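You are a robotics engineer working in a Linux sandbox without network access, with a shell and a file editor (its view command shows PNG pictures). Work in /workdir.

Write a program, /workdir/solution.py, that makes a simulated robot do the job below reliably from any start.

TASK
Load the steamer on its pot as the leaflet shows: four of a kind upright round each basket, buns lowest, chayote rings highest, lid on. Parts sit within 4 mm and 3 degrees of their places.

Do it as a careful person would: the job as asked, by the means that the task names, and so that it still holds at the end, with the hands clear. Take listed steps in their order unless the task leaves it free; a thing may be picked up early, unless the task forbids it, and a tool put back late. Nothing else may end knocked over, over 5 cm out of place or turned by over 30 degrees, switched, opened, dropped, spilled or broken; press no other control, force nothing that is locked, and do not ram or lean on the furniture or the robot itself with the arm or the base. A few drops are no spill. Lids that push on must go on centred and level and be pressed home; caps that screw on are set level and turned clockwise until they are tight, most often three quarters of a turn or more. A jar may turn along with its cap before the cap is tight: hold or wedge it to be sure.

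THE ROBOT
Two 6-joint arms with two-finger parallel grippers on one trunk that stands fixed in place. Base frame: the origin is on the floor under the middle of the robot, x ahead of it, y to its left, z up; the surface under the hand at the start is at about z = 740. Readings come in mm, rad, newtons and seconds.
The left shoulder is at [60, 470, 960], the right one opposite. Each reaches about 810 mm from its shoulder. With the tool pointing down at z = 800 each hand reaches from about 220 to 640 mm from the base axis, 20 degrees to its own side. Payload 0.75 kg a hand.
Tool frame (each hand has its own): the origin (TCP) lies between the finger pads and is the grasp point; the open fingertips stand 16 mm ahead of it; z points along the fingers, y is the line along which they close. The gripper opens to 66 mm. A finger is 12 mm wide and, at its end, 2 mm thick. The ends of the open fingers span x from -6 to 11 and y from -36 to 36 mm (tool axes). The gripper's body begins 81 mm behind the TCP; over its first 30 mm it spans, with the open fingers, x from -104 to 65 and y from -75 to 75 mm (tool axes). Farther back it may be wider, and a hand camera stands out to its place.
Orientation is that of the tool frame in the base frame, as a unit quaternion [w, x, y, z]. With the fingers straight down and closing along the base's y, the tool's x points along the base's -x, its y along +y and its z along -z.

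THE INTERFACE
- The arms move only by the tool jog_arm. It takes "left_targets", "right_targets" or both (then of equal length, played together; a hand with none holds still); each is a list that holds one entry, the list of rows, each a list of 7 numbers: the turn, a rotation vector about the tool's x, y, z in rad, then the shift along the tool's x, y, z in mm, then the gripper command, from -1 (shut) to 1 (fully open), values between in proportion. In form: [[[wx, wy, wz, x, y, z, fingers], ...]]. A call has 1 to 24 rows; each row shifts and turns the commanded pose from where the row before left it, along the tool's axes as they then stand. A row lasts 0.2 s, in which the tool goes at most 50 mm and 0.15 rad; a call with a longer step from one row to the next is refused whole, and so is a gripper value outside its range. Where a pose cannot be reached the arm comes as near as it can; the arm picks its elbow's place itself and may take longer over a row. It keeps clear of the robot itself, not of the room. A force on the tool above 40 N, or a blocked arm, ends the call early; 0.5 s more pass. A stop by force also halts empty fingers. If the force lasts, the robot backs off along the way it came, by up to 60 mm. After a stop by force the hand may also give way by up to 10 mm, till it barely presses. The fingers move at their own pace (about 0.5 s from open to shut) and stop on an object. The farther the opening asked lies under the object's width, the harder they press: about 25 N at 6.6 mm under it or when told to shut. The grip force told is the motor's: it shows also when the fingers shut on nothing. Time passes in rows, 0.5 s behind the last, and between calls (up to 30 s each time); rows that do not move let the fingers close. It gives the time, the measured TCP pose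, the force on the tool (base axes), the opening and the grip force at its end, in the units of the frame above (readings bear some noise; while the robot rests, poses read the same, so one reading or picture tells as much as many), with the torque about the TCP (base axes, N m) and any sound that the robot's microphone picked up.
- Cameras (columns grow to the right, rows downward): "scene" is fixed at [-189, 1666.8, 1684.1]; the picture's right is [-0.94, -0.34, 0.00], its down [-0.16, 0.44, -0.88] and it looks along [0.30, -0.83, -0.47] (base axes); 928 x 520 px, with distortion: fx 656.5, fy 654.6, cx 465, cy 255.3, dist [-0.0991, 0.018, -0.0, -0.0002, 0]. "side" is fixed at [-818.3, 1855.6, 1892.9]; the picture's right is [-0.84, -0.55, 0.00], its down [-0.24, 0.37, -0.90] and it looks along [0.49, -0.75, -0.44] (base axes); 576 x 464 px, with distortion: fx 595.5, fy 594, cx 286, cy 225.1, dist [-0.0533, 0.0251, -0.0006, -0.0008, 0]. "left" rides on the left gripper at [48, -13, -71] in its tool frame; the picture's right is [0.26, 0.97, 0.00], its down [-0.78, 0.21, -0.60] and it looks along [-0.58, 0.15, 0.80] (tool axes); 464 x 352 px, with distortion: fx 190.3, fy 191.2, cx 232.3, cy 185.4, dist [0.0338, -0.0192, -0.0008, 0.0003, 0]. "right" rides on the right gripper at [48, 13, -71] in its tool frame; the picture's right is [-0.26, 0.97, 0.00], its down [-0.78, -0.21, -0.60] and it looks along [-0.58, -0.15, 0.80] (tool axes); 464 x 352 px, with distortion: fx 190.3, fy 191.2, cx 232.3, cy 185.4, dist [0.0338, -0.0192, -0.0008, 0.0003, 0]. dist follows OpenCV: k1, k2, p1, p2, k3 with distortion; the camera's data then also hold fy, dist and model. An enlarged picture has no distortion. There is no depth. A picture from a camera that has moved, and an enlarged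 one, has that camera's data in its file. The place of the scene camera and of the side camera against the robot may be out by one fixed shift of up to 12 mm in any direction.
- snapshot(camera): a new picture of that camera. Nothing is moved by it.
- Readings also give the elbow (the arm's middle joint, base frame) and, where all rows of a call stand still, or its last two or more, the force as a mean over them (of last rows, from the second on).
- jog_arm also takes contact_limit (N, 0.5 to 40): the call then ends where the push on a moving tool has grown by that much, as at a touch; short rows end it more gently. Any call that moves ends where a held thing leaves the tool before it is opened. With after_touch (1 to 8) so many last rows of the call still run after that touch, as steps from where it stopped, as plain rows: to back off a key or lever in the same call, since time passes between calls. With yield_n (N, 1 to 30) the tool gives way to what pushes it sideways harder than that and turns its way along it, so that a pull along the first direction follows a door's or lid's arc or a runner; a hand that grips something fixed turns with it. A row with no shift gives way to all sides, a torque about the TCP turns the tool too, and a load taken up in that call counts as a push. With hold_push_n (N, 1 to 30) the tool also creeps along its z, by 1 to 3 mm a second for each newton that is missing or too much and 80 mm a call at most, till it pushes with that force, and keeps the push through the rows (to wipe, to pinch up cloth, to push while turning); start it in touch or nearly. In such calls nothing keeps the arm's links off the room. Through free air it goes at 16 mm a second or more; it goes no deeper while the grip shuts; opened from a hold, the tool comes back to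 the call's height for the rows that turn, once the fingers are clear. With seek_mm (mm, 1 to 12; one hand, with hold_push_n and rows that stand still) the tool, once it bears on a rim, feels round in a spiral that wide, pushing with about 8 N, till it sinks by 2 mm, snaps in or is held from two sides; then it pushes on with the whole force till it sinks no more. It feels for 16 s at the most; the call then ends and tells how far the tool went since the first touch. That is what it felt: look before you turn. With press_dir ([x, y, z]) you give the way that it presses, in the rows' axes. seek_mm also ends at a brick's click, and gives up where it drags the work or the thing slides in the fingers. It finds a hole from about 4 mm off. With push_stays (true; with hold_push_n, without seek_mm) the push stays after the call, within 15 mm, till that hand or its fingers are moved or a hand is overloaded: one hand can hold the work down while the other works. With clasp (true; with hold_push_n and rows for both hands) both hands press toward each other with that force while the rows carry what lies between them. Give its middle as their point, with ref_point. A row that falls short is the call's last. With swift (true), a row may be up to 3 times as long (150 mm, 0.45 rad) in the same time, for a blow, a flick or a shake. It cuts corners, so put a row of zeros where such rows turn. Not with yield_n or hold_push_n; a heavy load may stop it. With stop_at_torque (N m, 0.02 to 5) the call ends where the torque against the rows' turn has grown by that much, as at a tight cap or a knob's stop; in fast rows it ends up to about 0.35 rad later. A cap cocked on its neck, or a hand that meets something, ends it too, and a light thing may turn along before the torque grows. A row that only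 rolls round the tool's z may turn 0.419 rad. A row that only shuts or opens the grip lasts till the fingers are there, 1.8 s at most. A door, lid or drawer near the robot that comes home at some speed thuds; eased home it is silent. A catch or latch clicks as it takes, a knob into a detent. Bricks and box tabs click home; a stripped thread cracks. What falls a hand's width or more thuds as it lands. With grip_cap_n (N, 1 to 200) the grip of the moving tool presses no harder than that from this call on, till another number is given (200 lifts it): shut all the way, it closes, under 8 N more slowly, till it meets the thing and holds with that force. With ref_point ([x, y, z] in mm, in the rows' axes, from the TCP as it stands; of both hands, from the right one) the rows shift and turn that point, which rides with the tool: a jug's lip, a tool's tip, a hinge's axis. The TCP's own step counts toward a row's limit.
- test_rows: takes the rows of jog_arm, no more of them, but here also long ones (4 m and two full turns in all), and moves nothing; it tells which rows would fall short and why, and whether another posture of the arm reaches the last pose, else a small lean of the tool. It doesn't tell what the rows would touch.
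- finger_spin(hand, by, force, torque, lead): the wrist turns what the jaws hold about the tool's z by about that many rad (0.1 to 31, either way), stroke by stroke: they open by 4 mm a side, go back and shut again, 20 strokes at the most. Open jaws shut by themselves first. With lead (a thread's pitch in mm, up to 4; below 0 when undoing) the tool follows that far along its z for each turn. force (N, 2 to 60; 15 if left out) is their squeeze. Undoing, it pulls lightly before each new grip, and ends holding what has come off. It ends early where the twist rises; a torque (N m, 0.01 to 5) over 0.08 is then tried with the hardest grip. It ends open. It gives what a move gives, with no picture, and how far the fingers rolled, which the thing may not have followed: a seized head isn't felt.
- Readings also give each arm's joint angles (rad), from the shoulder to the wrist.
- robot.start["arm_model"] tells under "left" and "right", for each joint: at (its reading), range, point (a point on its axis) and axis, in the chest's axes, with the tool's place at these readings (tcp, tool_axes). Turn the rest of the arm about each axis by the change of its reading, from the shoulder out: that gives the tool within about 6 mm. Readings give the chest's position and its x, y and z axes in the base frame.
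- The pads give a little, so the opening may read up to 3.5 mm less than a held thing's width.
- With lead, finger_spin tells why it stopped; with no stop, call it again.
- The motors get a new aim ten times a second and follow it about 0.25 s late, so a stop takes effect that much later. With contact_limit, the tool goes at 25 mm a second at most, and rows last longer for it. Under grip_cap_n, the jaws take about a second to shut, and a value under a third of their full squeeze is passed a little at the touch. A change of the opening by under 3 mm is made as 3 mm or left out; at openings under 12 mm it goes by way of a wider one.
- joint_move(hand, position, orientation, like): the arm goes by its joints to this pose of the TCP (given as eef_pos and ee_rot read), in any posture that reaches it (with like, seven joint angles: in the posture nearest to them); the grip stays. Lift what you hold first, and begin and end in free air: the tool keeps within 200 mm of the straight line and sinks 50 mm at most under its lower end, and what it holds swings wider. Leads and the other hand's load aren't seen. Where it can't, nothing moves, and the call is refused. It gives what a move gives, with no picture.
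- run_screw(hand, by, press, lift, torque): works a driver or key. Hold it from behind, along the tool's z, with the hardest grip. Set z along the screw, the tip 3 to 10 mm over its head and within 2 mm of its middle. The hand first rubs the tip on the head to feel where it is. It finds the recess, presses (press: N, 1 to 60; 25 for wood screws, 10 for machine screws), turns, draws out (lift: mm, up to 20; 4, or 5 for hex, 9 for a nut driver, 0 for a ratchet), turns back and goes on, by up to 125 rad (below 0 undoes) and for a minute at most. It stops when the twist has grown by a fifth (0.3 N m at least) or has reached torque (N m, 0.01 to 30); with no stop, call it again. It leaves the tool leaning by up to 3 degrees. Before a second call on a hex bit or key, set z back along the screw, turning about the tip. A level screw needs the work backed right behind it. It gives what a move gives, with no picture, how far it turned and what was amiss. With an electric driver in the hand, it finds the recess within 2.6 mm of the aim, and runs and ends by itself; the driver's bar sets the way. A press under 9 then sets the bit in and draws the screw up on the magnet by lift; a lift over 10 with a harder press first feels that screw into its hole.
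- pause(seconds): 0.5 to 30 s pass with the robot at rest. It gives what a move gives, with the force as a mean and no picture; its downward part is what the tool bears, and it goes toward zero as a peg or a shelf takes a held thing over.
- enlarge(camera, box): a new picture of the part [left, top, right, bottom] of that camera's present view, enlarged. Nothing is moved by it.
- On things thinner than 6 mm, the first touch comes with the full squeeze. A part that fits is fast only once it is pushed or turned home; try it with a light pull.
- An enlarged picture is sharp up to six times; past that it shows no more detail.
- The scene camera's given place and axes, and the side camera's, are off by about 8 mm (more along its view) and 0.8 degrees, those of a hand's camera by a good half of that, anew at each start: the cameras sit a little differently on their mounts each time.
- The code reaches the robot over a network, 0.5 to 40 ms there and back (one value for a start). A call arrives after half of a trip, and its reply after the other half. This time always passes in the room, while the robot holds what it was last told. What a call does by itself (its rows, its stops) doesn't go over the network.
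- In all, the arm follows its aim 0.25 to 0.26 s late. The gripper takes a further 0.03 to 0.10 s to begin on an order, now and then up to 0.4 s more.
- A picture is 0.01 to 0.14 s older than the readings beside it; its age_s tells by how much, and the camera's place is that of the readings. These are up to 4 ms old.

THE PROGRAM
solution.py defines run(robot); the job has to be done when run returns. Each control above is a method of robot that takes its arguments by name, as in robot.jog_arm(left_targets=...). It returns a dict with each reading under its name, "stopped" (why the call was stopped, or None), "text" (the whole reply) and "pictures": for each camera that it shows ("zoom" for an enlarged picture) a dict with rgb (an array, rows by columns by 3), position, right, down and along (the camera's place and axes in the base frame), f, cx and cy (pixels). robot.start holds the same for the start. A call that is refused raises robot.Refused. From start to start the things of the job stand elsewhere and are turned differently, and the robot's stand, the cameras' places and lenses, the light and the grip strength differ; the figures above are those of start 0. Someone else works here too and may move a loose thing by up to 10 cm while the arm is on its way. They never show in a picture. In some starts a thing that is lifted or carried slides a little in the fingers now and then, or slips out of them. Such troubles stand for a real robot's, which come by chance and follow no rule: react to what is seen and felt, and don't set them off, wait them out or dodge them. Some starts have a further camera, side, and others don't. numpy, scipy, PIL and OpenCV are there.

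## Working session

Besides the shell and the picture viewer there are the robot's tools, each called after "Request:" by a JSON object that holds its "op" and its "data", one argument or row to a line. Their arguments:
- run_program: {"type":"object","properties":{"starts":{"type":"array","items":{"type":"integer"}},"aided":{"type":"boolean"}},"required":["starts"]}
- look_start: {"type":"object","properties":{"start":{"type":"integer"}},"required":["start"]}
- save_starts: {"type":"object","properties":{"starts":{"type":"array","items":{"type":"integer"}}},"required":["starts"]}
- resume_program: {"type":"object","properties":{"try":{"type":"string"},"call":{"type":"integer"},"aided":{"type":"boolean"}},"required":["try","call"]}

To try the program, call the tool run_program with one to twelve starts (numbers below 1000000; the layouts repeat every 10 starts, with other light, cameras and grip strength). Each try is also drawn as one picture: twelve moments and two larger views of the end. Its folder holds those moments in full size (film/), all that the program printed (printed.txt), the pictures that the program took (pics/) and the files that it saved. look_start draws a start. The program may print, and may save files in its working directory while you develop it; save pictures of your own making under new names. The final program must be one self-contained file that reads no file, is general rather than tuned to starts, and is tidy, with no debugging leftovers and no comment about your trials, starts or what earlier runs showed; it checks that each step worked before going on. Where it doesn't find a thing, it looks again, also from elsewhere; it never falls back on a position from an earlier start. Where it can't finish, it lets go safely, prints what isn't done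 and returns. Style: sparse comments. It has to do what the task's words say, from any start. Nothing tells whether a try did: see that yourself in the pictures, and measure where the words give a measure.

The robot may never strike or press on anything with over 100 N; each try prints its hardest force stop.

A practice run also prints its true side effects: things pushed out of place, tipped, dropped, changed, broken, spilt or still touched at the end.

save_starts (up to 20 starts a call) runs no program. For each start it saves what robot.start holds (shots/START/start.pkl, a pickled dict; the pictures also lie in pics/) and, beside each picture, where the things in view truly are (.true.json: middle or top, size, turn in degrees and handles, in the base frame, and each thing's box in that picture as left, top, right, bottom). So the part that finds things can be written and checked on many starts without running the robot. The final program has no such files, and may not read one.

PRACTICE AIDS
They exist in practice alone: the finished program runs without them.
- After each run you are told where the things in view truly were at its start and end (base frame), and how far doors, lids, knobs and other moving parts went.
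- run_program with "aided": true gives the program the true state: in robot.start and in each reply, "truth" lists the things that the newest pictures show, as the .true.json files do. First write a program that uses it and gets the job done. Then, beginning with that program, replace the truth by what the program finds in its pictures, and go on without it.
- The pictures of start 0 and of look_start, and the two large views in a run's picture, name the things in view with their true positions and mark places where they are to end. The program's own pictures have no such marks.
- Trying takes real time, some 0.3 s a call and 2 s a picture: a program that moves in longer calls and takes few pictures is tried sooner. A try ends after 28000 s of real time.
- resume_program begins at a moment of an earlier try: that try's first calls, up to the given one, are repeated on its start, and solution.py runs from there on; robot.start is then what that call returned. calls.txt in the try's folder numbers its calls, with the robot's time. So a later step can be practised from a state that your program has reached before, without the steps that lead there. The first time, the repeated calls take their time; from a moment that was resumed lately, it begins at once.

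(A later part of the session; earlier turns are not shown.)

```bash
cd /workdir && cat src/e_arm.py
```

```text
# ---------------------------------------------------------------- room and paths

@dataclass
class Post:
    """An upright cylinder with its top at top[2]; hollow down to floor if it has a bore."""
    top: np.ndarray
    radius: float
    bore: float = 0.0
    floor: float = 0.0


def corner_gap(beside, above):
    return np.where((beside > 0) & (above > 0), np.hypot(beside, above), np.maximum(beside, above))


def clearance(points, posts, ground=TABLE):
    """Least distance to the posts and the ground, over the last axis of points but one."""
    x, y, z = points[..., 0], points[..., 1], points[..., 2]
    least = (z - ground).min(-1)
    for post in posts:
        r = np.hypot(x - post.top[0], y - post.top[1])
        gap = corner_gap(np.maximum(r - post.radius, post.bore - r) if post.bore else r - post.radius, z - post.top[2])
        if post.bore:
            gap = np.minimum(gap, np.where(r < post.radius, z - post.floor, np.inf))
        least = np.minimum(least, gap.min(-1))
    return least


def carried(p, R, points):
    return p[..., None, :] + points @ np.swapaxes(R, -1, -2)


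def gap_between(body, other):
    return norm(body[..., ::4, None, :] - other[::4]).min((-1, -2))


def hidden_share(points, eye, body):
    """Share of the points that a body hides from an eye."""
    ways, offsets = unit(eye[..., None, :] - points), body[..., None, ::2, :] - points[:, None]
    along = apply(offsets, ways).clip(0)
    return (((offsets ** 2).sum(-1) - along ** 2).min(-1) < 25 ** 2).mean(-1)


def raised(q, height, back):
    """A posture with the wrist at this height over the shoulder, drawn back, and the hand turned as before."""
    _, R, _, wrist = chain(q)
    height = min(height, 340)
    reach = min(max(norm(wrist[:2]) - back, 250), np.sqrt(585 ** 2 - height ** 2))
    new = solve_chain(reach * heading(q[0]) + height * UP + HAND * R[:, 2], R)
    new[5] = q[5] + wrap(new[5] - q[5])
    return new.clip(JOINT_LOW, JOINT_HIGH)


def polyline(corners, count):
    corners = np.array(corners)
    steps = np.linspace(0, len(corners) - 1, count * (len(corners) - 1) + 1)
    return np.stack([np.interp(steps, np.arange(len(corners)), column) for column in corners.T], -1)


# ---------------------------------------------------------------- arms

@dataclass
class Grip:
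    """The hand's pose in the axes of the thing it holds; several poses along a first axis."""
    p: np.ndarray
    R: np.ndarray

    def __getitem__(self, which):
        return Grip(self.p[which], self.R[which])

    @property
    def point(self):
        """The thing's place in tool axes."""
        return -self.p @ self.R

    def hand(self, at, axes):
        return at + apply(axes, self.p), axes @ self.R


class Arm:
    """Moves one hand to true poses, making up for sag and friction in its joints."""

    def __init__(self, robot, side):
        self.robot, self.side = robot, side
        self.model = ArmModel(side, robot.start)
        self.shoulder = SHOULDER[side]
        self.fingers = 1.0
        self.mate = self.held = self.grip = self.origin = None
        self.load = np.zeros((0, 3))
        self.note(robot.start)
        self.aim, self.rows = None, 0
        self.view_of(robot.start['pictures'][side]).balance_white()

    def note(self, reply):
        signs = np.array([-1, 1, 1, -1, 1, -1]) if self.side == 'left' else 1
        q = np.array(reply[self.side + '_joint angles'])[[0, 1, 3, 4, 5, 6]] * signs
        p = chain(q)[0]
        slopes = (chain(q + 1e-4 * np.eye(6))[0] - p).T / 1e-4
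        miss = reply[self.side + '_eef_pos'] - self.shoulder - p
        self.q = q + slopes.T @ np.linalg.solve(slopes @ slopes.T + 200 ** 2 * np.eye(3), miss)
        self.width = reply[self.side + '_gripper_width']
        self.reply = reply

    def pose(self):
        return self.model.pose(self.q)

    def hold(self, thing):
        """Notes where a thing sits in the hand."""
        p, R = self.pose()
        self.held, self.grip = thing, Grip((p - thing.at) @ thing.axes, thing.axes.T @ R)
        self.load = (thing.hull() - p) @ R

    def let_go(self):
        self.held, self.load = None, np.zeros((0, 3))

    def holding(self):
        """The held thing, brought up to date with the hand's pose."""
        p, R = self.pose()
        self.held.at, self.held.axes = p + R @ self.grip.point, R @ self.grip.R.T
        return self.held

    def deck_gap(self, q):
        """Distance of the hand from the robot's deck, which the arms' feet make wider and higher."""
        p, R = chain(q)[:2]
        fingers, housing = gripper_points(56)
        points = carried(p + self.shoulder, R, np.concatenate([fingers[::11], housing]))
        foot = np.abs(points[..., 1]) > 370
        return corner_gap(points[..., 0] - 172 - 25 * foot, points[..., 2] - 833 - 35 * foot).min(-1)

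    def reaches(self, p, R, margin=0.0):
        q = self.model.joints(p, R)
        return (joint_margin(q) > margin) & (p[..., 0].min() > 400 or self.deck_gap(q) > 14)

    def lags(self, q):
        """How far the aim has to lead the joints to move them down and to move them up."""
        t = gravity_torques(q)
        sag = (np.array([0, 1, 0, 0, 0, 0]) + np.array([0, 2.8, 3.2, 11, 8, 0]) * t) / 1000
        band = (np.array([5, 3.2, 7.5, 2, 2, 5]) + np.array([0, 1.3, 0, 0, 0, 0]) * np.abs(t)) / 1000
        return -sag - band, -sag + band

    def reset_aim(self):
        """Gives the arm a known aim where it stands; jogs only ever add to the last one."""
        self.aim = self.q + np.mean(self.lags(self.q), 0)
        self.aim, self.rows = self.aim.clip(JOINT_LOW - 0.1, JOINT_HIGH + 0.085), 0
        p, R = chain(self.aim)[:2]
        x, y, z, w = Rotation.from_matrix(R).as_quat().tolist()
        self.note(self.robot.joint_move(hand=self.side, position=(p + self.shoulder).tolist(), orientation=[w, x, y, z],
                                        like=list(self.reply[self.side + '_joint angles'])))

    def jog(self, aims, **options):
        rows, last = [], self.aim
        for aim in np.clip(aims, JOINT_LOW - 0.15, JOINT_HIGH + 0.088):
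            parts = 1
            while True:
                p, R = chain(np.linspace(last, aim, parts + 1))[:2]
                back = np.swapaxes(R[:-1], 1, 2)
                turns, shifts = turn_vector(back @ R[1:]), apply(back, np.diff(p, axis=0))
                if norm(turns).max() < 0.147 and norm(shifts).max() < 49:
                    break
                parts += 1
            rows += np.c_[turns, shifts, np.full(parts, self.fingers)].tolist()
            last = aim
        self.aim, self.rows = None, self.rows + len(rows)
        for i in range(0, len(rows), 24):
            self.note(self.robot.jog_arm(**{self.side + '_targets': [rows[i:i + 24]]}, **options))
            if self.reply['stopped'] or 'out of reach' in self.reply['text']:
                raise Halt(f'the {self.side} arm was {self.reply["stopped"] or "out of reach"}')
        self.aim = last

    def follow(self, path):
        """Takes the joints through path, a row for each of its points."""
        if self.aim is None:
            self.reset_aim()
        low, high = self.lags(np.vstack([self.q, path]))
        play = np.clip((self.aim - self.q - low[0]) / (high[0] - low[0]), 0, 1)
        aims = []
        for i, step in enumerate(np.diff(np.vstack([self.q, path]), axis=0), 1):
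            play = np.clip(play + step / 0.005, 0, 1)
            aims.append(path[i - 1] + low[i] + play * (high[i] - low[i]))
        self.jog(aims + aims[-1:])

    def glide(self, q, speed):
        """Follows close-set postures with a gentle start and stop; speed is a share of the fastest."""
        p, R = chain(q)[:2]
        turns = norm(turn_vector(np.swapaxes(R[:-1], 1, 2) @ R[1:]))
        costs = np.max([norm(np.diff(p, axis=0)) / 42, turns / 0.125, np.abs(np.diff(q, axis=0)).max(1) / 0.16], 0)
        clock = np.r_[0, np.cumsum(costs / speed + 1e-9)]
        pieces = int(np.ceil(clock[-1] / 19))
        count = int(np.ceil(clock[-1] / pieces)) + 2
        steps = np.minimum(np.minimum(np.arange(1, count + 1), np.arange(count, 0, -1)) / 3, 1)
        for piece in range(pieces):
            times = (piece + np.cumsum(steps) / steps.sum()) * clock[-1] / pieces
            self.follow(np.stack([np.interp(times, clock, joint) for joint in q.T], -1))

    def line(self, p, R, speed=0.3):
        p0, R0 = self.pose()
        share = np.linspace(0, 1, 21)[1:, None]
        q = np.vstack([self.q, self.model.joints(p0 + share * (p - p0), R0 @ turn(share * turn_vector(R0.T @ R)))])
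        if joint_margin(q[1:]).min() < -0.16 or np.abs(np.diff(q, axis=0)).max() > 0.6:
            raise Trouble(f'the {self.side} arm cannot follow its path')
        self.glide(q, speed)

    def settle(self, goal, point, across=1.2, below=1.5, above=1.5, tries=8, axes=None):
        """Nudges elbow and wrist, which stick least, until a point of the hand is at the goal.

        With axes, the hand is also turned to their yaw.
        """
        last, stuck, gain = np.zeros(3), 0, 1.0
        for attempt in range(tries + 1):
            p, R = self.model.pose(self.q + np.vstack([np.zeros(6), 1e-4 * np.eye(6)]))
            spins = np.zeros(7) if axes is None else 70 * turn_vector(R @ axes.T)[:, 2]
            misses = np.c_[goal - p - R @ point, -spins]
            miss, slack = misses[0, :3], 1 + 0.06 * attempt
            gain *= 0.6 if miss @ last < -0.5 * last @ last - 1 else 1
            last, stuck = miss, (stuck + 1) * (miss[2] < -above and abs(miss[2] - last[2]) < 0.25)
            there = -above * slack < miss[2] < below * slack and max(norm(miss[:2]), abs(spins[0])) < across * slack
            touching = miss[2] < -above and self.reply[self.side + '_ft_force'][2] > 6
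            if there or touching or stuck > 2 or attempt == tries:
                return miss
            rows, joints = ([0, 1], [3, 4]) if -0.7 * above < miss[2] < 0.7 * below else ([0, 1, 2], [2, 3, 4])
            if axes is not None:
                rows, joints = rows + [3], joints + [5]
            slopes, step = (misses[0] - misses[1:]).T / 1e-4, np.zeros(6)
            step[joints] = np.linalg.lstsq(slopes[np.ix_(rows, joints)], 0.7 * misses[0, rows], rcond=0.05)[0]
            low, high = self.lags(self.q)
            lead = self.aim - self.q
            play = np.where(step > 0, np.maximum(high - lead, 0), np.minimum(low - lead, 0))
            step += 0.5 * play * (np.abs(step) > 1e-3)
            if attempt == 0:
                step[:2] = (np.clip(lead, 0.75 * low + 0.25 * high, 0.25 * low + 0.75 * high) - lead)[:2]
            self.jog([self.aim + gain * step / 2, self.aim + gain * step])

    def rise(self, height, speed=0.45):
        """Takes the fingertips straight up; at the end of the arm's reach the hand leans about them."""
        p, R = self.pose()
        leans = degrees(0, 35, 0.5)
        leant = turn(leans[:, None] * heading(bearing(p - self.shoulder) - np.pi / 2)) @ R
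        tips = p + R @ FINGERTIP + np.linspace(0, height, 21)[1:, None, None] * UP
        q = self.model.joints(tips - leant @ FINGERTIP, leant)
        chosen = (np.minimum(joint_margin(q), -0.09) - 0.2 * leans).argmax(1)
        self.glide(np.vstack([self.q, q[np.arange(len(q)), chosen]]), speed)

    def lower(self, p, R, point, across=1.2, below=1.5, above=1.5):
        """Comes down to a pose, easing a point of the hand the last bit; gives that point's miss."""
        self.line(p + 6 * UP, R)
        return self.settle(p + R @ point, point, across, below, above)

    def forearm(self, q):
        """Points along the forearm's underside."""
        _, _, elbow, wrist = chain(q)
        return self.shoulder - 35 * UP + np.stack([wrist + share * (elbow - wrist) for share in (0.2, 0.4, 0.6)], -2)

    def body(self, p, R, width=None):
        """Points on the hand, its load and the forearm."""
        fingers, housing = gripper_points(self.width if width is None else width)
        hand = carried(p, R, np.concatenate([fingers[::2], housing, self.load]))
        return np.concatenate([hand, self.forearm(self.model.joints(p, R))], -2)

    def gap_to_mate(self, p, R):
        return gap_between(self.body(p, R), self.mate.body(*self.mate.pose()))

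    def travel(self, p, R, posts, speed=1.0):
        """Goes to a pose, over or round the posts and the other hand."""
        if self.rows > 150:
            self.reset_aim()
        ends = np.array([self.q, self.model.joints(p, R)])
        if joint_margin(ends[1]) < -0.12:
            raise Trouble(f'the {self.side} arm cannot reach {p.round()}')
        heights = chain(ends)[3][:, 2]
        routes = [ends]
        for rise, back in sorted(itertools.product((0, 40, 80, 130, 190, 260), (0, 70, 160)), key=sum):
            routes.append([ends[0], *(raised(end, heights.max() + rise, back) for end in ends), ends[1]])
        for rise, back in itertools.product((0, 80, 190), (70, 160)):
            drawn = [raised(end, height, back) for end, height in zip(ends, heights)]
            high = [raised(end, heights.max() + rise, back) for end in ends]
            routes.append([ends[0], drawn[0], *high, drawn[1], ends[1]])
        best = (-np.inf, None)
        for route in routes:
            path = polyline(route, 20)
            poses = self.model.pose(path)
            gaps = np.min([clearance(self.body(*poses), posts), self.deck_gap(path), self.gap_to_mate(*poses) - 25], 0)
            gone = np.r_[0, np.cumsum(norm(np.diff(poses[0], axis=0)))]
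            wanted = np.minimum(25, np.minimum(gaps[0] + 0.1 * gone, gaps[-1] + 0.1 * (gone[-1] - gone)) - 2)
            best = max(best, ((gaps - wanted).min(), path), key=lambda found: found[0])
            if best[0] >= 0:
                break
        if best[0] < -8:
            raise Trouble(f'the {self.side} arm finds no free way')
        self.glide(best[1], speed)

    def preset_fingers(self, width):
        """Sets the opening that the fingers take up during the next move."""
        self.fingers = float(np.clip(width / 33 - 1, -1, 1))

    def set_fingers(self, width, force=None):
        if self.aim is None:
            self.reset_aim()
        self.preset_fingers(width)
        self.jog([self.aim], **({'grip_cap_n': force} if force else {}))

    def view_of(self, picture):
        return View(self.model, picture, self.width)

    def look(self):
        return self.view_of(self.robot.snapshot(camera=self.side)['pictures'][self.side])

    def look_closely(self, points):
        """An enlarged picture of the part of the view that holds the points."""
        at, axes = self.model.camera(self.q)
        local = (points - at) @ axes
        pixels = local[:, :2] / np.maximum(local[:, 2:], 1.0) * self.model.lens[0] + self.model.lens[1:]
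        size = np.array(self.robot.start['pictures'][self.side]['rgb'].shape[1::-1])
        low, high = pixels.min(0).clip(0, size), pixels.max(0).clip(0, size)
        half = size / 2 * np.clip(((high - low) / size).max(), 0.22, 1)
        middle = np.clip((low + high) / 2, half, size - half)
        reply = self.robot.enlarge(camera=self.side, box=[int(edge) for edge in np.r_[middle - half, middle + half]])
        return self.view_of(reply['pictures']['zoom'])

    def viewpoints(self, target, distances, leans, posts):
        """Free poses that show the target above the fingers, with the camera's place in each."""
        spin, lean, distance = grid(degrees(-180, 165, 15), leans, distances)
        R = tool_axes(bearing(target - self.shoulder) + spin, lean)
        eye = target - distance[:, None] * (R @ LINE_OF_SIGHT)
        p = eye - R @ self.model.camera_at
        good = self.reaches(p, R, 0.05) & (p[:, 0] > 215) & (self.model.joints(p, R)[:, 4] < 1.85)
        p, R, eye = p[good], R[good], eye[good]
        free = clearance(self.body(p, R), posts) > 30
        return p[free], R[free], eye[free]

    def effort(self, p, R):
        return norm((self.model.joints(p, R) - self.q) * [2, 2, 1.5, 1, 1, 0.6])
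```

```bash
cd /workdir && cat src/h_food.py
```

```text
# ---------------------------------------------------------------- serving the food

LEANS, ASLANT = degrees(-45, 60, 5), 0.22
HAND_AXES = tool_axes(*np.meshgrid(degrees(0, 355, 5), LEANS, indexing='ij'))
DROPS = np.array([0.8, 3.0, 6.0, 10.0])


def opening_for(piece):
    return FOODS[piece.kind].width + (7.5 if piece.tilt < ASLANT else 15)


def pads_on(piece, depth=0.0):
    """Where the middle of the finger pads is to be."""
    grip, axis = FOODS[piece.kind].grip - depth, piece.axes[:, 2]
    return piece.at + min(grip, grip * max(axis[2], 0)) * axis + 2 * (piece.tilt > ASLANT) * UP


@dataclass
class Options:
    """Poses of a hand and their ratings; on a grid, the hand's lean runs along the last axis of these."""
    rating: np.ndarray
    p: np.ndarray
    R: np.ndarray

    def __getitem__(self, which):
        return Options(self.rating[which], self.p[which], np.broadcast_to(self.R, self.p.shape + (3,))[which])

    def best_by_lean(self):
        leans = np.arange(len(LEANS))
        return self[np.unravel_index(self.rating.reshape(-1, len(leans)).argmax(0), self.rating.shape[:-1]) + (leans,)]


@dataclass
class Turn:
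    """A way to take a piece and put it down; slant is the angle that is left to the axis aimed at."""
    rating: float
    slant: float = np.pi
    arm: Arm = None
    taking: Options = None
    setting: Options = None


class Server(Stacker):
    """Either hand serves; food that it cannot reach is handed on by way of the table."""

    def slots(self, kind, share=0.5):
        """The four places in the top basket, round a middle that lies between the pot's and the basket's."""
        pot, top = self.stack[0], self.stack[-1]
        middle = at_height(pot.at + share * (top.at - pot.at), top.at[2] - BASKET_DEPTH + FOODS[kind].foot)
        return middle + SLOT_RADIUS * heading(pot.yaw + degrees(45, 315, 90))

    def misfit(self, piece, kind):
        off = max(norm(self.slots(kind, share) - piece.at).min() for share in (0, 1))
        return off + 100 * (piece.kind != kind or piece.tilt > ASLANT)

    def basket_posts(self, pieces, but):
        top = self.stack[-1].at
        wall = Post(top, *BASKET_BAND, top[2] - BASKET_DEPTH)
        return [wall] + [posts_of(piece)[0] for piece in pieces if piece is not but]

    def ways_to_take(self, arm, piece, depth=0.0):
        p, axis, penalty = pads_on(piece, depth) - HAND_AXES @ PAD, piece.axes[:, 2], 0
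        ground = piece.at[2] - FOODS[piece.kind].extent(-axis[2:])[0]
        if piece in self.served:
            aside, up = (part[:, None, None, None] for part in grid((0, -3.5, 3.5), (0, 3)))
            p = p + aside * np.cross(HAND_AXES[..., 1], UP) + up * UP
            posts, penalty = self.basket_posts(self.served, piece), 0.4 * (np.abs(aside) + up)[..., 0]
        else:
            posts = self.posts(piece)
        skew = np.abs(np.sin(2 * np.arcsin((HAND_AXES[..., 1] @ axis).clip(-1, 1))))
        rating = ease(arm, p, np.broadcast_to(HAND_AXES, p.shape + (3,)), opening_for(piece), posts, [], 50, ground)
        return Options(self.vary(rating - (4 if piece.kind == 'bun' else 9) * skew - penalty), p, HAND_AXES)

    def ways_to_set(self, arm, piece, posts, depth=0.0):
        """For each lean, the best pose that lets go of a piece a little over where it is to stand."""
        p = pads_on(piece, depth) + DROPS[:, None, None, None] * UP - HAND_AXES @ PAD
        ground = piece.at[2] - FOODS[piece.kind].foot
        rating = ease(arm, p, np.broadcast_to(HAND_AXES, p.shape + (3,)), opening_for(piece), posts, [], 50, ground)
        return Options(rating - 0.8 * (DROPS - DROPS[0])[:, None, None], p, HAND_AXES).best_by_lean()

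    def ways_to_slot(self, arm, piece, index, depth=0.0):
        standing = Thing(piece.kind, self.slots(piece.kind)[index], np.eye(3))
        return self.ways_to_set(arm, standing, self.basket_posts(self.served, piece), depth)

    def slot_ratings(self, kind):
        """How well each arm can fill each slot when the other three are full."""
        pieces = [Thing(kind, slot, np.eye(3)) for slot in self.slots(kind)]
        return np.array([[self.ways_to_set(arm, piece, self.basket_posts(pieces, piece)).rating.max()
                          for piece in pieces] for arm in self.arms])

    @contextlib.contextmanager
    def without(self, piece):
        """Plans as if a piece had been lifted."""
        loose, self.loose = self.loose, [thing for thing in self.loose if thing is not piece]
        try:
            yield
        finally:
            self.loose = loose

    def free_spots(self, piece):
        """Other places to put a piece down, first those that are roomy, near to both hands and far from the edge."""
        points = self.ground
        cost = np.max([apart(points, arm.shoulder) for arm in self.arms], 0)
        cost += 6 * (55 - self.room).clip(0) + 4 * (160 - apart(points, self.stack[0].at)).clip(0)
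        cost += 2 * (self.front + 120 - points[:, 0]).clip(0)
        for thing in self.loose + self.stack[:1]:
            if thing is not piece:
                gap = apart(points, thing.at) - 60 * (thing.kind not in FOODS)
                cost += np.where(gap < 52, np.inf, 12 * (75 - gap).clip(0))
        cost[(points[:, 0] < 225) | (self.room < 24) | (apart(points, piece.at) < 36 * (piece.tilt < ASLANT))] = np.inf
        while cost.min(initial=np.inf) < 1450:
            spot = points[cost.argmin()]
            cost[apart(points, spot) < 36] = np.inf
            yield spot

    def spare_spots(self, piece, index):
        """Free places, first those to which a piece is easily brought, and from there to the slot of that index."""
        fetch = np.array([[self.ways_to_take(arm, piece).rating.max()] for arm in self.arms])
        onward = fetch
        if index is not None:
            onward = np.array([self.ways_to_slot(arm, piece, index).rating for arm in self.arms])
        enough, worse = min(fetch.max(), onward.max(), 3.5) - 1.5, []
        for spot in itertools.islice(self.free_spots(piece), 70):
            standing = Thing(piece.kind, spot + FOODS[piece.kind].foot * UP, np.eye(3))
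            with self.without(piece):
                there = [self.ways_to_take(arm, standing).best_by_lean().rating for arm in self.arms]
            rating = min(np.minimum(there, fetch).max(), np.minimum(there, onward).max())
            if rating > enough:
                yield spot
            else:
                worse.append((rating, spot))
        yield from best_first(worse)

    def examine_food(self, piece):
        """Measures a loose piece from the side, and from another side too if it lies askew."""
        arm, eyes, views = self.nearer_arm(piece.at + [0, 50, 0]), [], []
        for _ in range(3):
            self.aim_at(arm, piece.at, 160, 0.9, eyes)
            view = arm.look_closely(surroundings(piece))
            eyes.append(view.at)
            seen = food_in(views + [view], piece, 18, np.diag([0.02, 0.02, 0.15]), 10)
            self.log('examine', arm.side, piece, seen)
            if not seen:
                views.clear()
                self.seek(piece, lambda: self.notice_food(arm.look(), piece.at, 160))
                continue
            piece.at, piece.axes, kind = seen.at, seen.axes, kind_of(view, seen)
            complete = self.setbacks > 2 and sum(other.kind == kind for other in self.pieces() + self.served) >= 4
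            if kind != piece.kind and kind in self.kinds_left() and not complete:
                piece.kind = kind
                raise Trouble(f'a {kind} was taken for something else')
            if piece.tilt < 0.15 or views:
                piece.axes = piece.axes if piece.tilt > ASLANT else np.eye(3)
                return self.notice_food(arm.look(), piece.at, 120, piece)
            views.append(view)
        if not views:
            self.phantoms.append(piece.at)
            self.lose(piece, 'is not where it was')

    def look_past(self, arm):
        """A view past the held piece, whose place between the fingers is measured on the way."""
        piece, R, view = arm.holding(), arm.pose()[1], arm.look()
        seen = food_in([view], piece, 8, R.T * [[0.05], [3.0], [1.5]], 300, 0.45, 0.3)
        self.log('hand', piece, seen, None if not seen else (seen.at - piece.at) @ R)
        if seen and norm(seen.at - piece.at) < 10:
            piece.at = seen.at
            arm.hold(piece)
        view.hide(piece.hull())
        return view

    def best_turn(self, piece, axis, settings, depth=0.0):
        """The way that brings a piece nearest to an axis, given each arm's ways to put it down."""
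        best, topples = Turn(-np.inf), FOODS[piece.kind].topples
        for arm, setting in zip(self.arms, settings):
            taking = self.ways_to_take(arm, piece, depth)
            taking, setting = taking[taking.rating > -4 - 4 * self.setbacks], setting[setting.rating > -6]
            if taking.rating.size and setting.rating.size:
                slant = np.arccos((piece.axes[:, 2] @ taking.R @ (axis @ setting.R).T).clip(-1, 1))
                rating = joint_rating(taking.rating[:, None], setting.rating)
                rating -= 12 * slant + 25 * ramp(slant, topples - 0.3, topples + 0.05)
                i, j = np.unravel_index(rating.argmax(), rating.shape)
                if rating[i, j] > best.rating:
                    best = Turn(rating[i, j], slant[i, j], arm, taking[i], setting[j])
        return best

    def plan_aside(self, piece, spot):
        """Stands a piece up if one move can, and else lays it down pointing the way from which one move can."""
        food = FOODS[piece.kind]
        standing = Thing(piece.kind, spot + food.foot * UP, np.eye(3))
        for depth in (food.deeper, 0.0) if piece.tilt < ASLANT else (0.0,):
            upright = [self.ways_to_set(arm, standing, self.posts(piece), depth) for arm in self.arms]
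            direct = self.best_turn(piece, UP, upright, depth)
            if direct.rating > 2:
                break
        if direct.rating > -5 or piece.tilt < food.topples:
            return direct
        with self.without(piece):
            at = spot + food.extent(-np.cos([food.lies]))[0] * UP
            lying = [Thing(piece.kind, at, about(2, yaw) @ about(1, food.lies)) for yaw in degrees(0, 330, 30)]
            ratings = [self.best_turn(goal, UP, upright).rating for goal in lying]
            goal = lying[np.argmax(ratings)]
            settings = [self.ways_to_take(arm, goal) for arm in self.arms]
        detour = self.best_turn(piece, goal.axes[:, 2], settings)
        detour.rating = min(max(ratings), detour.rating + 15) - 10
        return max(direct, detour, key=lambda plan: plan.rating)

    def set_aside(self, piece, index=None):
        """Puts a piece down between the hands, as nearly upright as it can be turned."""
        food, opening, plans = FOODS[piece.kind], opening_for(piece), []
        for spot in itertools.islice(self.spare_spots(piece, index), 10):
            plans.append((self.plan_aside(piece, spot), spot))
            if plans[-1][0].rating > -5:
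                break
        if not plans:
            raise Trouble('there is no room to put food down')
        plan, spot = max(plans, key=lambda pair: pair[0].rating)
        if not plan.arm:
            raise Trouble(f'no grip was found for a {piece.kind}')
        arm, R = plan.arm, plan.setting.R
        self.log('aside', arm.side, piece, spot, plan.rating, np.degrees([np.arcsin(-plan.taking.R[2, 0]), np.arcsin(-R[2, 0]), plan.slant]))
        self.take(arm, piece, plan.taking.p, plan.taking.R, opening, 50)
        arm.rise(60)
        self.move(arm, plan.setting.p + 50 * UP, R, 0.65)
        self.notice_food(self.look_past(arm), spot, 70)
        if any(apart(thing.at, spot) < 48 for thing in self.loose):
            raise Trouble('the place for putting food down is taken')
        p = spot + (food.extent(-piece.axes[2:, 2])[0] + DROPS[0]) * UP - R @ arm.grip.point
        arm.lower(at_height(p, max(p[2], plan.setting.p[2] - 1)), R, arm.grip.point, 3, 1.5, 2)
        self.leave(arm, opening, 50, self.loose)
        piece.at, piece.axes = at_height(piece.at, spot[2] + food.foot), np.eye(3)
        self.handed_on = piece

    def set_in_slot(self, arm, index, p, R, depth):
        """Lowers the held piece to its slot, correcting the pose p, R by sight, and measures it there."""
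        piece = arm.held
        lift = (p + R @ PAD - self.slots(piece.kind)[index])[2] - FOODS[piece.kind].grip + depth
        self.move(arm, p + 50 * UP, R, 0.65)
        if not self.track_stack(self.look_past(arm), 11):
            self.unsure = True
            raise Trouble('the steamer is not where it was')
        slot = self.slots(piece.kind)[index]
        miss = arm.lower(slot + lift * UP - R @ arm.grip.point, R, arm.grip.point, 0.8, 1.5, 1.0)
        self.log('slot', arm.side, index, miss, arm.holding().at - slot)
        if norm(miss) > 5:
            raise Trouble(f'a {piece.kind} did not get down into the basket')
        self.leave(arm, opening_for(piece), 50, self.served)
        piece.at, piece.axes = at_height(piece.at, slot[2]), np.eye(3)
        view = arm.look()
        self.track_stack(view, 16)
        seen = self.measure_served(view, piece)
        self.unsure = not seen or seen.tilt > ASLANT
        if not self.unsure:
            piece.at, piece.axes = seen.at, seen.axes
        self.log('left', piece, self.unsure, piece.at - self.slots(piece.kind)[index])

    def measure_served(self, view, piece):
        """A piece as it is seen in the top basket, or None."""
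        level = self.stack[-1].at[2] - BASKET_DEPTH + FOODS[piece.kind].foot
        near, sure = Thing(piece.kind, at_height(piece.at, level), np.eye(3)), 60
        if piece in self.served and piece.tilt < ASLANT:
            sure = (90 if piece.kind == 'bun' else 250) * (1 + 1.5 * burnt_out(view, near))
        return food_in([view], near, 12, np.diag([0.02, 0.02, 2.0]), sure, 0.55, 0.75)

    def check_basket(self):
        """Notes what lies in the top basket; a piece that has fallen or gone calls for a second look."""
        top, standing = self.stack[-1], sum(piece.tilt < ASLANT for piece in self.served)
        arm = self.nearer_arm(top.at)
        self.aim_at(arm, top.at - 20 * UP, 200 + 50 * (self.setbacks % 2), 1.45)
        view = arm.look_closely(circle(top.at, 90))
        if not self.track_stack(view):
            self.find_stack()
            raise Trouble('the steamer has been moved')
        found = []
        for piece in self.served + spot_food(view, self.kinds_left(), top.at - 25 * UP, 100):
            if apart(piece.at, top.at) > 62 or any(apart(piece.at, other.at) < 24 for other in found):
                continue
            seen = self.measure_served(view, piece)
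            if seen and all(apart(seen.at, other.at) > 24 for other in found):
                if piece not in self.served and kind_of(view, seen) in self.kinds_left():
                    seen.kind = kind_of(view, seen)
                found.append(seen)
        self.log('check', [self.misfit(piece, piece.kind) for piece in found], *found)
        if sum(piece.tilt < ASLANT for piece in found) < standing and not self.setbacks:
            raise Trouble('not all the food was seen upright in the basket')
        self.served[:], self.unsure = found, False

    def serve(self, kind, piece):
        """Takes a piece to a slot if one hand can do that well, and else to the table between the hands."""
        slots, ratings = self.slots(kind), self.slot_ratings(kind)
        others = [other for other in self.served if other is not piece]
        free = [i for i in range(4) if all(apart(other.at, slots[i]) > 33 for other in others)]
        if piece.kind != kind or not free:
            return self.set_aside(piece)
        index = min(free, key=lambda i: ratings[:, i].max() - 100 * (apart(piece.at, slots[i]) < 15))
        direct, plans = piece in self.served or piece is self.handed_on, []
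        if piece.tilt > ASLANT or self.setbacks > (3 if direct else 1):
            return self.set_aside(piece, index)
        for (arm, able), depth in itertools.product(zip(self.arms, ratings[:, index]), (0.0, FOODS[kind].deeper)):
            if direct or able > ratings[:, index].max() - 1:
                taking = self.ways_to_take(arm, piece, depth).best_by_lean()
                setting = self.ways_to_slot(arm, piece, index, depth)
                rating = joint_rating(taking.rating, setting.rating)
                i = rating.argmax()
                if min(taking.rating[i], setting.rating[i]) > (3 if depth else -5 if direct else min(able - 1.5, 2)):
                    plans.append((rating[i] + depth, arm, taking[i], setting[i], depth))
        if not plans:
            return self.set_aside(piece, index)
        _, arm, taking, setting, depth = max(plans, key=lambda plan: plan[0])
        self.log('direct', arm.side, piece, index, [piece in self.served, np.arcsin(-setting.R[2, 0]), depth])
        self.take(arm, piece, taking.p, taking.R, opening_for(piece), 50)
        arm.rise(60)
        self.set_in_slot(arm, index, setting.p, setting.R, depth)
```

```bash
cd /workdir && cat src/g_ware.py
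```

```text
# ---------------------------------------------------------------- taking and leaving

def ease(arm, p, R, width, posts, own, rise, ground=TABLE):
    """Rates poses by the room round the hand and by how well the arm reaches them; own is what it grips."""
    q = arm.model.joints(p, R)
    good = arm.reaches(p, R, -0.06) & arm.reaches(p + rise * UP, R, -0.07) & (p[..., 0] > 195)
    rating = np.full(good.shape, -99.0)
    if good.any():
        p, R, q = p[good], R[good], q[good]
        near = [post for post in posts if apart(p, post.top).min() < post.radius + 220 and post.top[2] > MAT]
        fingers, housing = gripper_points(width)
        room = np.min([clearance(carried(p, R, fingers), near, ground - 2),
                       clearance(carried(p, R, housing), near + own, MAT) - 5,
                       clearance(arm.forearm(q), posts + own) - 30], 0)
        strain = 8 * (0.65 + ELBOW_STRAIGHT - q[:, 2]).clip(0) + 25 * (0.03 - joint_margin(q)).clip(0)
        lean = np.arccos(-R[:, 2, 2].clip(-1, 1))
        rating[good] = np.interp(room, [-20, 0.5, 5, 20], [-80, 0.5, 5.25, 6]) - strain - 1.2 * lean
    return rating


def joint_rating(taking, setting):
    return np.minimum(taking, setting) + 0.2 * (taking + setting)


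def wall_grips(radius):
    around, flip, lean = grid(degrees(0, 350, 10), (-1, 1), degrees(-30, 40, 10))
    R = tool_axes(around + flip * np.pi / 2, lean)
    return Grip(radius * heading(around) - 27 * UP - R @ FINGERTIP, R)


def knob_grips():
    yaw, lean = grid(degrees(0, 350, 10), degrees(-20, 50, 5))
    R = tool_axes(yaw, lean)
    return Grip((KNOB_HEIGHT - 4) * UP - R @ (PAD - [0, 0, 3]), R)


class Handler(Survey):

    def lose(self, thing, why):
        for things in (self.loose, self.served):
            if thing in things:
                things.remove(thing)
        raise Trouble(f'a {thing.kind} {why}')

    def seek(self, thing, look):
        """Gives a thing up if a look shows a new one of its kind elsewhere, which is then taken to be it."""
        self.loose.remove(thing)
        known = self.loose[:]
        look()
        found = [other for other in self.loose if other.kind == thing.kind and other not in known]
        if found:
            nearest = min(found, key=lambda other: apart(other.at, thing.at))
            if apart(nearest.at, thing.at) > 20:
                raise Trouble(f'a {thing.kind} has been moved')
            self.loose.remove(nearest)
            thing.at, thing.axes = nearest.at, nearest.axes
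        self.loose.append(thing)

    def take(self, arm, thing, p, R, opening, rise):
        """Hovers over a thing, corrects the grip at p, R by a last look, and shuts the fingers on it."""
        food = FOODS.get(thing.kind)
        arm.preset_fingers(opening)
        for _ in range(2):
            self.move(arm, p + rise * (UP if food else thing.axes[:, 2]), R, gap=110 if food else 35)
            if food:
                views, firm = [arm.look_closely(surroundings(thing))], np.diag([0.02, 0.02, 2.0])
                seen = food_in(views, thing, 15, firm, 150, 0.35 if thing in self.served else 0.5, 0.4)
                seen = seen or food_in(views, thing, 2, firm, 150, 0.55, 0.4)
            else:
                seen = ware_in(arm.look(), [thing], (6, 6, 1, 0.004, 0.004), 10)
            self.log('hover', arm.side, thing, seen)
            if not seen or norm(seen.at - thing.at) > 15 or seen.tilt > thing.tilt + 0.5:
                raise Trouble(f'a {thing.kind} is not where it was')
            shift = seen.at - thing.at
            p, thing.at = p + shift, seen.at
            if norm(shift) < 6:
                break
        miss = arm.lower(p, R, PAD, 1.3, *((1.5, 1.5) if food or thing.kind == 'lid' else (3, 3)))
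        self.log('down', miss)
        if norm(miss) > 6:
            raise Trouble(f'the hand did not get down to a {thing.kind}')
        arm.set_fingers(0, 3.5 if food else 200)
        p, R = arm.pose()
        if food:
            thing.at = thing.at - R[:, 1] * (R[:, 1] @ (thing.at - p))
        self.log('shut', thing.kind, arm.width)
        if not grips_well(arm, thing):
            arm.set_fingers(opening)
            raise Trouble(f'the fingers missed a {thing.kind}')
        arm.hold(thing)
        arm.origin = p, R, opening, rise, self.served if thing in self.served else self.loose
        for things in (self.loose, self.served):
            if thing in things:
                things.remove(thing)

    def leave(self, arm, opening, rise, things):
        """Opens the fingers, lifts the hand, and enters what it held among the things."""
        thing = arm.holding()
        arm.set_fingers(opening)
        arm.let_go()
        things.append(thing)
        arm.rise(rise, 0.3)
        return thing

    def put_back(self, arm):
        p, R, opening, rise, things = arm.origin
        arm.rise(rise)
        self.move(arm, p + rise * UP, R, 0.6)
        arm.lower(p + UP, R, PAD, 2, 2, 2)
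        self.leave(arm, opening, rise, things)


def grips_well(arm, thing):
    low, high = {'pot': (2, 12), 'basket': (1.8, 10), 'lid': (12, 24)}.get(thing.kind, (20, 47))
    return low < arm.width < high


# ---------------------------------------------------------------- baskets and lid

class Stacker(Handler):
    """The left hand stacks, while the right camera watches."""

    def place_for(self, kind):
        """Where a basket or the lid is to sit, using its play to stay over the pot."""
        pot, below = self.stack[0], self.stack[-1]
        inward = at_height(pot.at - below.at, 0)
        return below.at + PITCH[kind] * UP + inward * min(1, 0.7 / (norm(inward) + 1e-9))

    def seated(self, thing):
        """The pose that a free thing over the stack may have sunk into, if any."""
        place = self.place_for(thing.kind)
        return [Thing(thing.kind, place, about(2, thing.yaw))] if apart(thing.at, place) < 30 else []

    def examine_ware(self, arm, thing):
        eyes = []
        for _ in range(2):
            self.aim_at(arm, thing.at, 200, 1.3, eyes)
            view = arm.look_closely(surroundings(thing))
            eyes.append(view.at)
            seen = ware_in(view, [thing] + self.seated(thing))
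            if seen:
                thing.at, thing.axes = seen.at, seen.axes
                return
            self.seek(thing, lambda: self.notice_ware(arm.look(), thing.at, 200))
        self.lose(thing, 'is not where it was')

    def plan_stacking(self, arm, thing, opening):
        """The grip, and the thing's axes as it comes down with one edge dipped."""
        grips, place = knob_grips() if thing.kind == 'lid' else wall_grips(72.2), self.place_for(thing.kind)
        dipped = unit((-grips.p - grips.R @ (FINGERTIP + [9, 0, 0])) * [1, 1, 0])
        yaws = self.stack[0].yaw + degrees(0, 270, 90 if thing.kind == 'lid' else 180)
        options = about(2, yaws)[:, None] @ turn(DIP * np.cross(UP, dipped))
        posts, eye = self.posts(thing), place + 190 * unit(at_height(arm.mate.shoulder - place, 0)) + 170 * UP
        taking = ease(arm, *grips.hand(thing.at, thing.axes), opening, posts, [Post(thing.at, 76)], 45)
        setting = np.array([ease(arm, *grips.hand(place, axes), opening, posts, [Post(place, 76)], 35)
                            for axes in options])
        p, R = (part[setting > -9] for part in grips.hand(place, options))
        hindrance = np.zeros(setting.shape)
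        hindrance[setting > -9] = (3 * (1.15 - arm.model.joints(p, R)[:, 2]).clip(0)
                                   + 6 * hidden_share(circle(place, 72, 12), eye, arm.body(p, R, 10)))
        rating = joint_rating(self.vary(taking), setting)
        which, index = np.unravel_index((rating - hindrance).argmax(), rating.shape)
        self.log('plan', thing.kind, taking[index], setting[which, index], hindrance[which, index], grips[index])
        if rating[which, index] < -4:
            raise Trouble(f'no grip was found that takes the {thing.kind} to the steamer')
        return grips[index], options[which, index]

    def view_of_stack(self, arm, *things):
        """The other camera's view of the stack's top and of the things, without the hand."""
        view = arm.mate.look_closely(np.concatenate([surroundings(thing) for thing in (self.stack[-1], *things)]))
        for part in gripper_points(arm.width + 6):
            view.hide(carried(*arm.pose(), part))
        return view

    def watch(self, arm, thing):
        """Measures the thing in or under the hand, which may have sagged or slid."""
        view, (p, R) = self.view_of_stack(arm, thing), arm.pose()
        pad = p + R @ PAD
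        hinge = unit(np.cross(UP, thing.at - pad)) if thing.kind == 'basket' else R[:, 1]
        swings = [np.zeros(3)] + [angle * axis for axis in (hinge, R[:, 1]) for angle in (0.12, -0.12, 0.24)]
        guesses = [Thing(thing.kind, pad + turn(swing) @ (thing.at - pad) - drop * UP, turn(swing) @ thing.axes)
                   for swing in swings for drop in (0, 8)]
        seen = ware_in(view, guesses if arm.held else self.seated(thing) + guesses)
        self.log('watch', thing, seen, self.stack[-1])
        if seen and thing.kind == 'basket' and slats(view, seen.at, seen.axes[:, 2])[1] < SLAT_CONTRAST:
            seen = along_slats(arm.look(), seen)
            self.log('own', seen)
        if not seen:
            self.watched_from.append(view.at)
            raise Trouble(f'the {thing.kind} was not seen over the steamer')
        thing.at, thing.axes = seen.at, seen.axes
        if arm.held:
            arm.hold(thing)
        return thing

    def approach(self, arm, axes):
        """Carries the held thing to the stack, which is measured while the thing is still beside it."""
        place = self.place_for(arm.held.kind)
        way = unit(at_height(arm.shoulder - place, 0))
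        arm.travel(*arm.grip.hand(place + 45 * UP + 150 * way, axes), self.posts(), 0.7)
        view = self.view_of_stack(arm)
        view.hide(arm.holding().hull())
        if not self.track_stack(view):
            self.watched_from.append(view.at)
            raise Trouble('the steamer is not where it was')
        arm.line(*arm.grip.hand(place + 45 * UP + 15 * way, axes), 0.5)
        self.watch(arm, arm.holding())
        self.align_arms(arm)

    def align_arms(self, arm):
        """Turns the right arm's world about the stack, so that both cameras agree on a held basket's heading."""
        own = arm.held.kind == 'basket' and along_slats(arm.look(), arm.held)
        if own:
            applied = np.median(self.skews)
            self.skews.append(applied + wrap(own.yaw - arm.held.yaw, np.pi))
            angle, pivot = np.median(self.skews) - applied, self.stack[-1].at
            self.log('align', np.degrees(angle), np.degrees(self.skews))
            self.right.model.swing(pivot, angle)
            for thing in [arm.held] + self.pieces():
                thing.at, thing.axes = pivot + about(2, angle) @ (thing.at - pivot), about(2, angle) @ thing.axes
            arm.hold(arm.held)

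    def seat(self, arm, axes):
        """Lowers the held thing until its foot is inside the rim below."""
        kind = arm.held.kind
        depth = HEIGHT[kind]
        seat = self.place_for(kind) - depth * UP

        def steer(height, *tolerances):
            foot = arm.grip.point - depth * arm.grip.R[2]
            return arm.settle(seat + height * UP, foot, *tolerances, axes=axes @ arm.grip.R)

        def misfit():
            held = self.watch(arm, arm.holding())
            return held.at - depth * held.axes[:, 2] - seat, turn_vector(held.axes @ axes.T)

        for _ in range(6):
            arm.line(*arm.grip.hand(seat + 20 * UP + depth * axes[:, 2], axes), 0.25)
            if norm(misfit()[1]) > 0.03:
                continue
            self.align_arms(arm)
            for _ in range(3):
                steer(14, 0.7, 2.0, 2.0)
                shift, spin = misfit()
                if norm(shift[:2]) < 1.1 and abs(spin[2]) < 0.016:
                    break
            self.log('over', shift, np.degrees(spin))
            for height, across in ((9, 1.0), (4, 2.0)):
                steer(height, across, 2.5, 1.0, 4)
            shift, spin = misfit()
            self.log('in', shift, np.degrees(spin), np.degrees(arm.held.tilt))
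            if norm(shift[:2]) < 2.6 and shift[2] < 5.8 and arm.held.tilt < 0.075 and abs(spin[2]) < 0.025:
                return
        raise Trouble(f'the {kind} did not go into the rim below')

    def stack_up(self, kind):
        arm = self.left
        askew = [thing for thing in self.loose if thing.kind == kind and apart(thing.at, self.stack[-1].at) < 95]
        thing, opening = askew[0] if askew else self.search(kind), 38 if kind == 'lid' else 22
        self.examine_ware(arm, thing)
        grip, axes = self.plan_stacking(arm, thing, opening)
        if askew:
            self.park(arm)
        clear_of = arm.body(*grip.hand(self.place_for(kind) + 25 * UP, axes), 10)
        self.aim_at(arm.mate, self.stack[-1].at + 55 * UP, 240, 0.72, self.watched_from, clear_of)
        if not askew and not self.track_stack(self.view_of_stack(arm)):
            self.watched_from.append(arm.mate.model.camera(arm.mate.q)[0])
            self.find_stack()
            raise Trouble('the steamer has been moved')
        self.take(arm, thing, *grip.hand(thing.at, thing.axes), opening, 45)
        arm.rise(35 if askew else 85)
        self.approach(arm, axes)
        self.seat(arm, axes)
        self.leave(arm, opening, 45, self.loose)
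        self.watch(arm, thing)
        off, spin = thing.at - self.place_for(kind), wrap(thing.yaw - self.stack[0].yaw, np.pi / 2)
        self.log('done', kind, off, np.degrees(thing.tilt), np.degrees(spin))
        centred = apart(thing.at, self.stack[0].at) < 2.8 + 0.15 * self.setbacks
        if not centred or abs(off[2]) > 2.5 or thing.tilt > 0.03 or abs(spin) > 0.03:
            raise Trouble(f'the {kind} does not sit right')
        self.loose.remove(thing)
        self.stack.append(Thing(kind, thing.at, about(2, thing.yaw)))
        self.served.clear()
        self.watched_from.clear()

    def shift_pot(self, most):
        """Slides the empty pot over bare table, to where a hand reaches all round it."""
        pot, points = self.stack[0], self.ground + (POT_RIM - TABLE) * UP
        spans = np.array([apart(points, arm.shoulder) for arm in self.arms])
        cost = (spans.min(0).clip(585) + 0.1 * apart(points, pot.at) + 3 * (spans[0] - 675).clip(0)
                + 20 * (apart(points, pot.at) - most).clip(0) + 1e4 * ((self.room < 84) | (points[:, 2] > POT_RIM)))
        for thing in self.loose:
            cost += 1e4 * (apart(points, thing.at) < (135 if thing.kind in FOODS else 190))
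        if cost.min() > 1e4:
            raise Trouble('there is no room for the pot within reach')
        goal, grips, posts = points[cost.argmin()], wall_grips(73.0), self.posts(pot)
        by_handle = np.abs(unit(grips.p)[:, 0]) > 0.5
        ratings = [joint_rating(*(ease(arm, *grips.hand(at, pot.axes), 30, posts, [Post(at, 78)], 45)
                                  for at in (pot.at, goal))) - 9 * by_handle for arm in self.arms]
        which, index = np.unravel_index(self.vary(np.array(ratings)).argmax(), np.shape(ratings))
        self.log('pot', pot, goal, which, ratings[which][index], grips[index])
        if ratings[which][index] < -4:
            raise Trouble('no grip was found for the pot')
        arm = self.arms[which]
        self.take(arm, pot, *grips[index].hand(pot.at, pot.axes), 30, 45)
        (p, R), start = arm.pose(), pot.at
        try:
            arm.line(p + at_height(goal - start, 0), R, 0.08)
        finally:
            self.leave(arm, 30, 45, [])
            pot.at, pot.axes = at_height(pot.at, POT_RIM), about(2, pot.yaw)
            self.shifts.append(apart(pot.at, start))
        self.find_stack()
```

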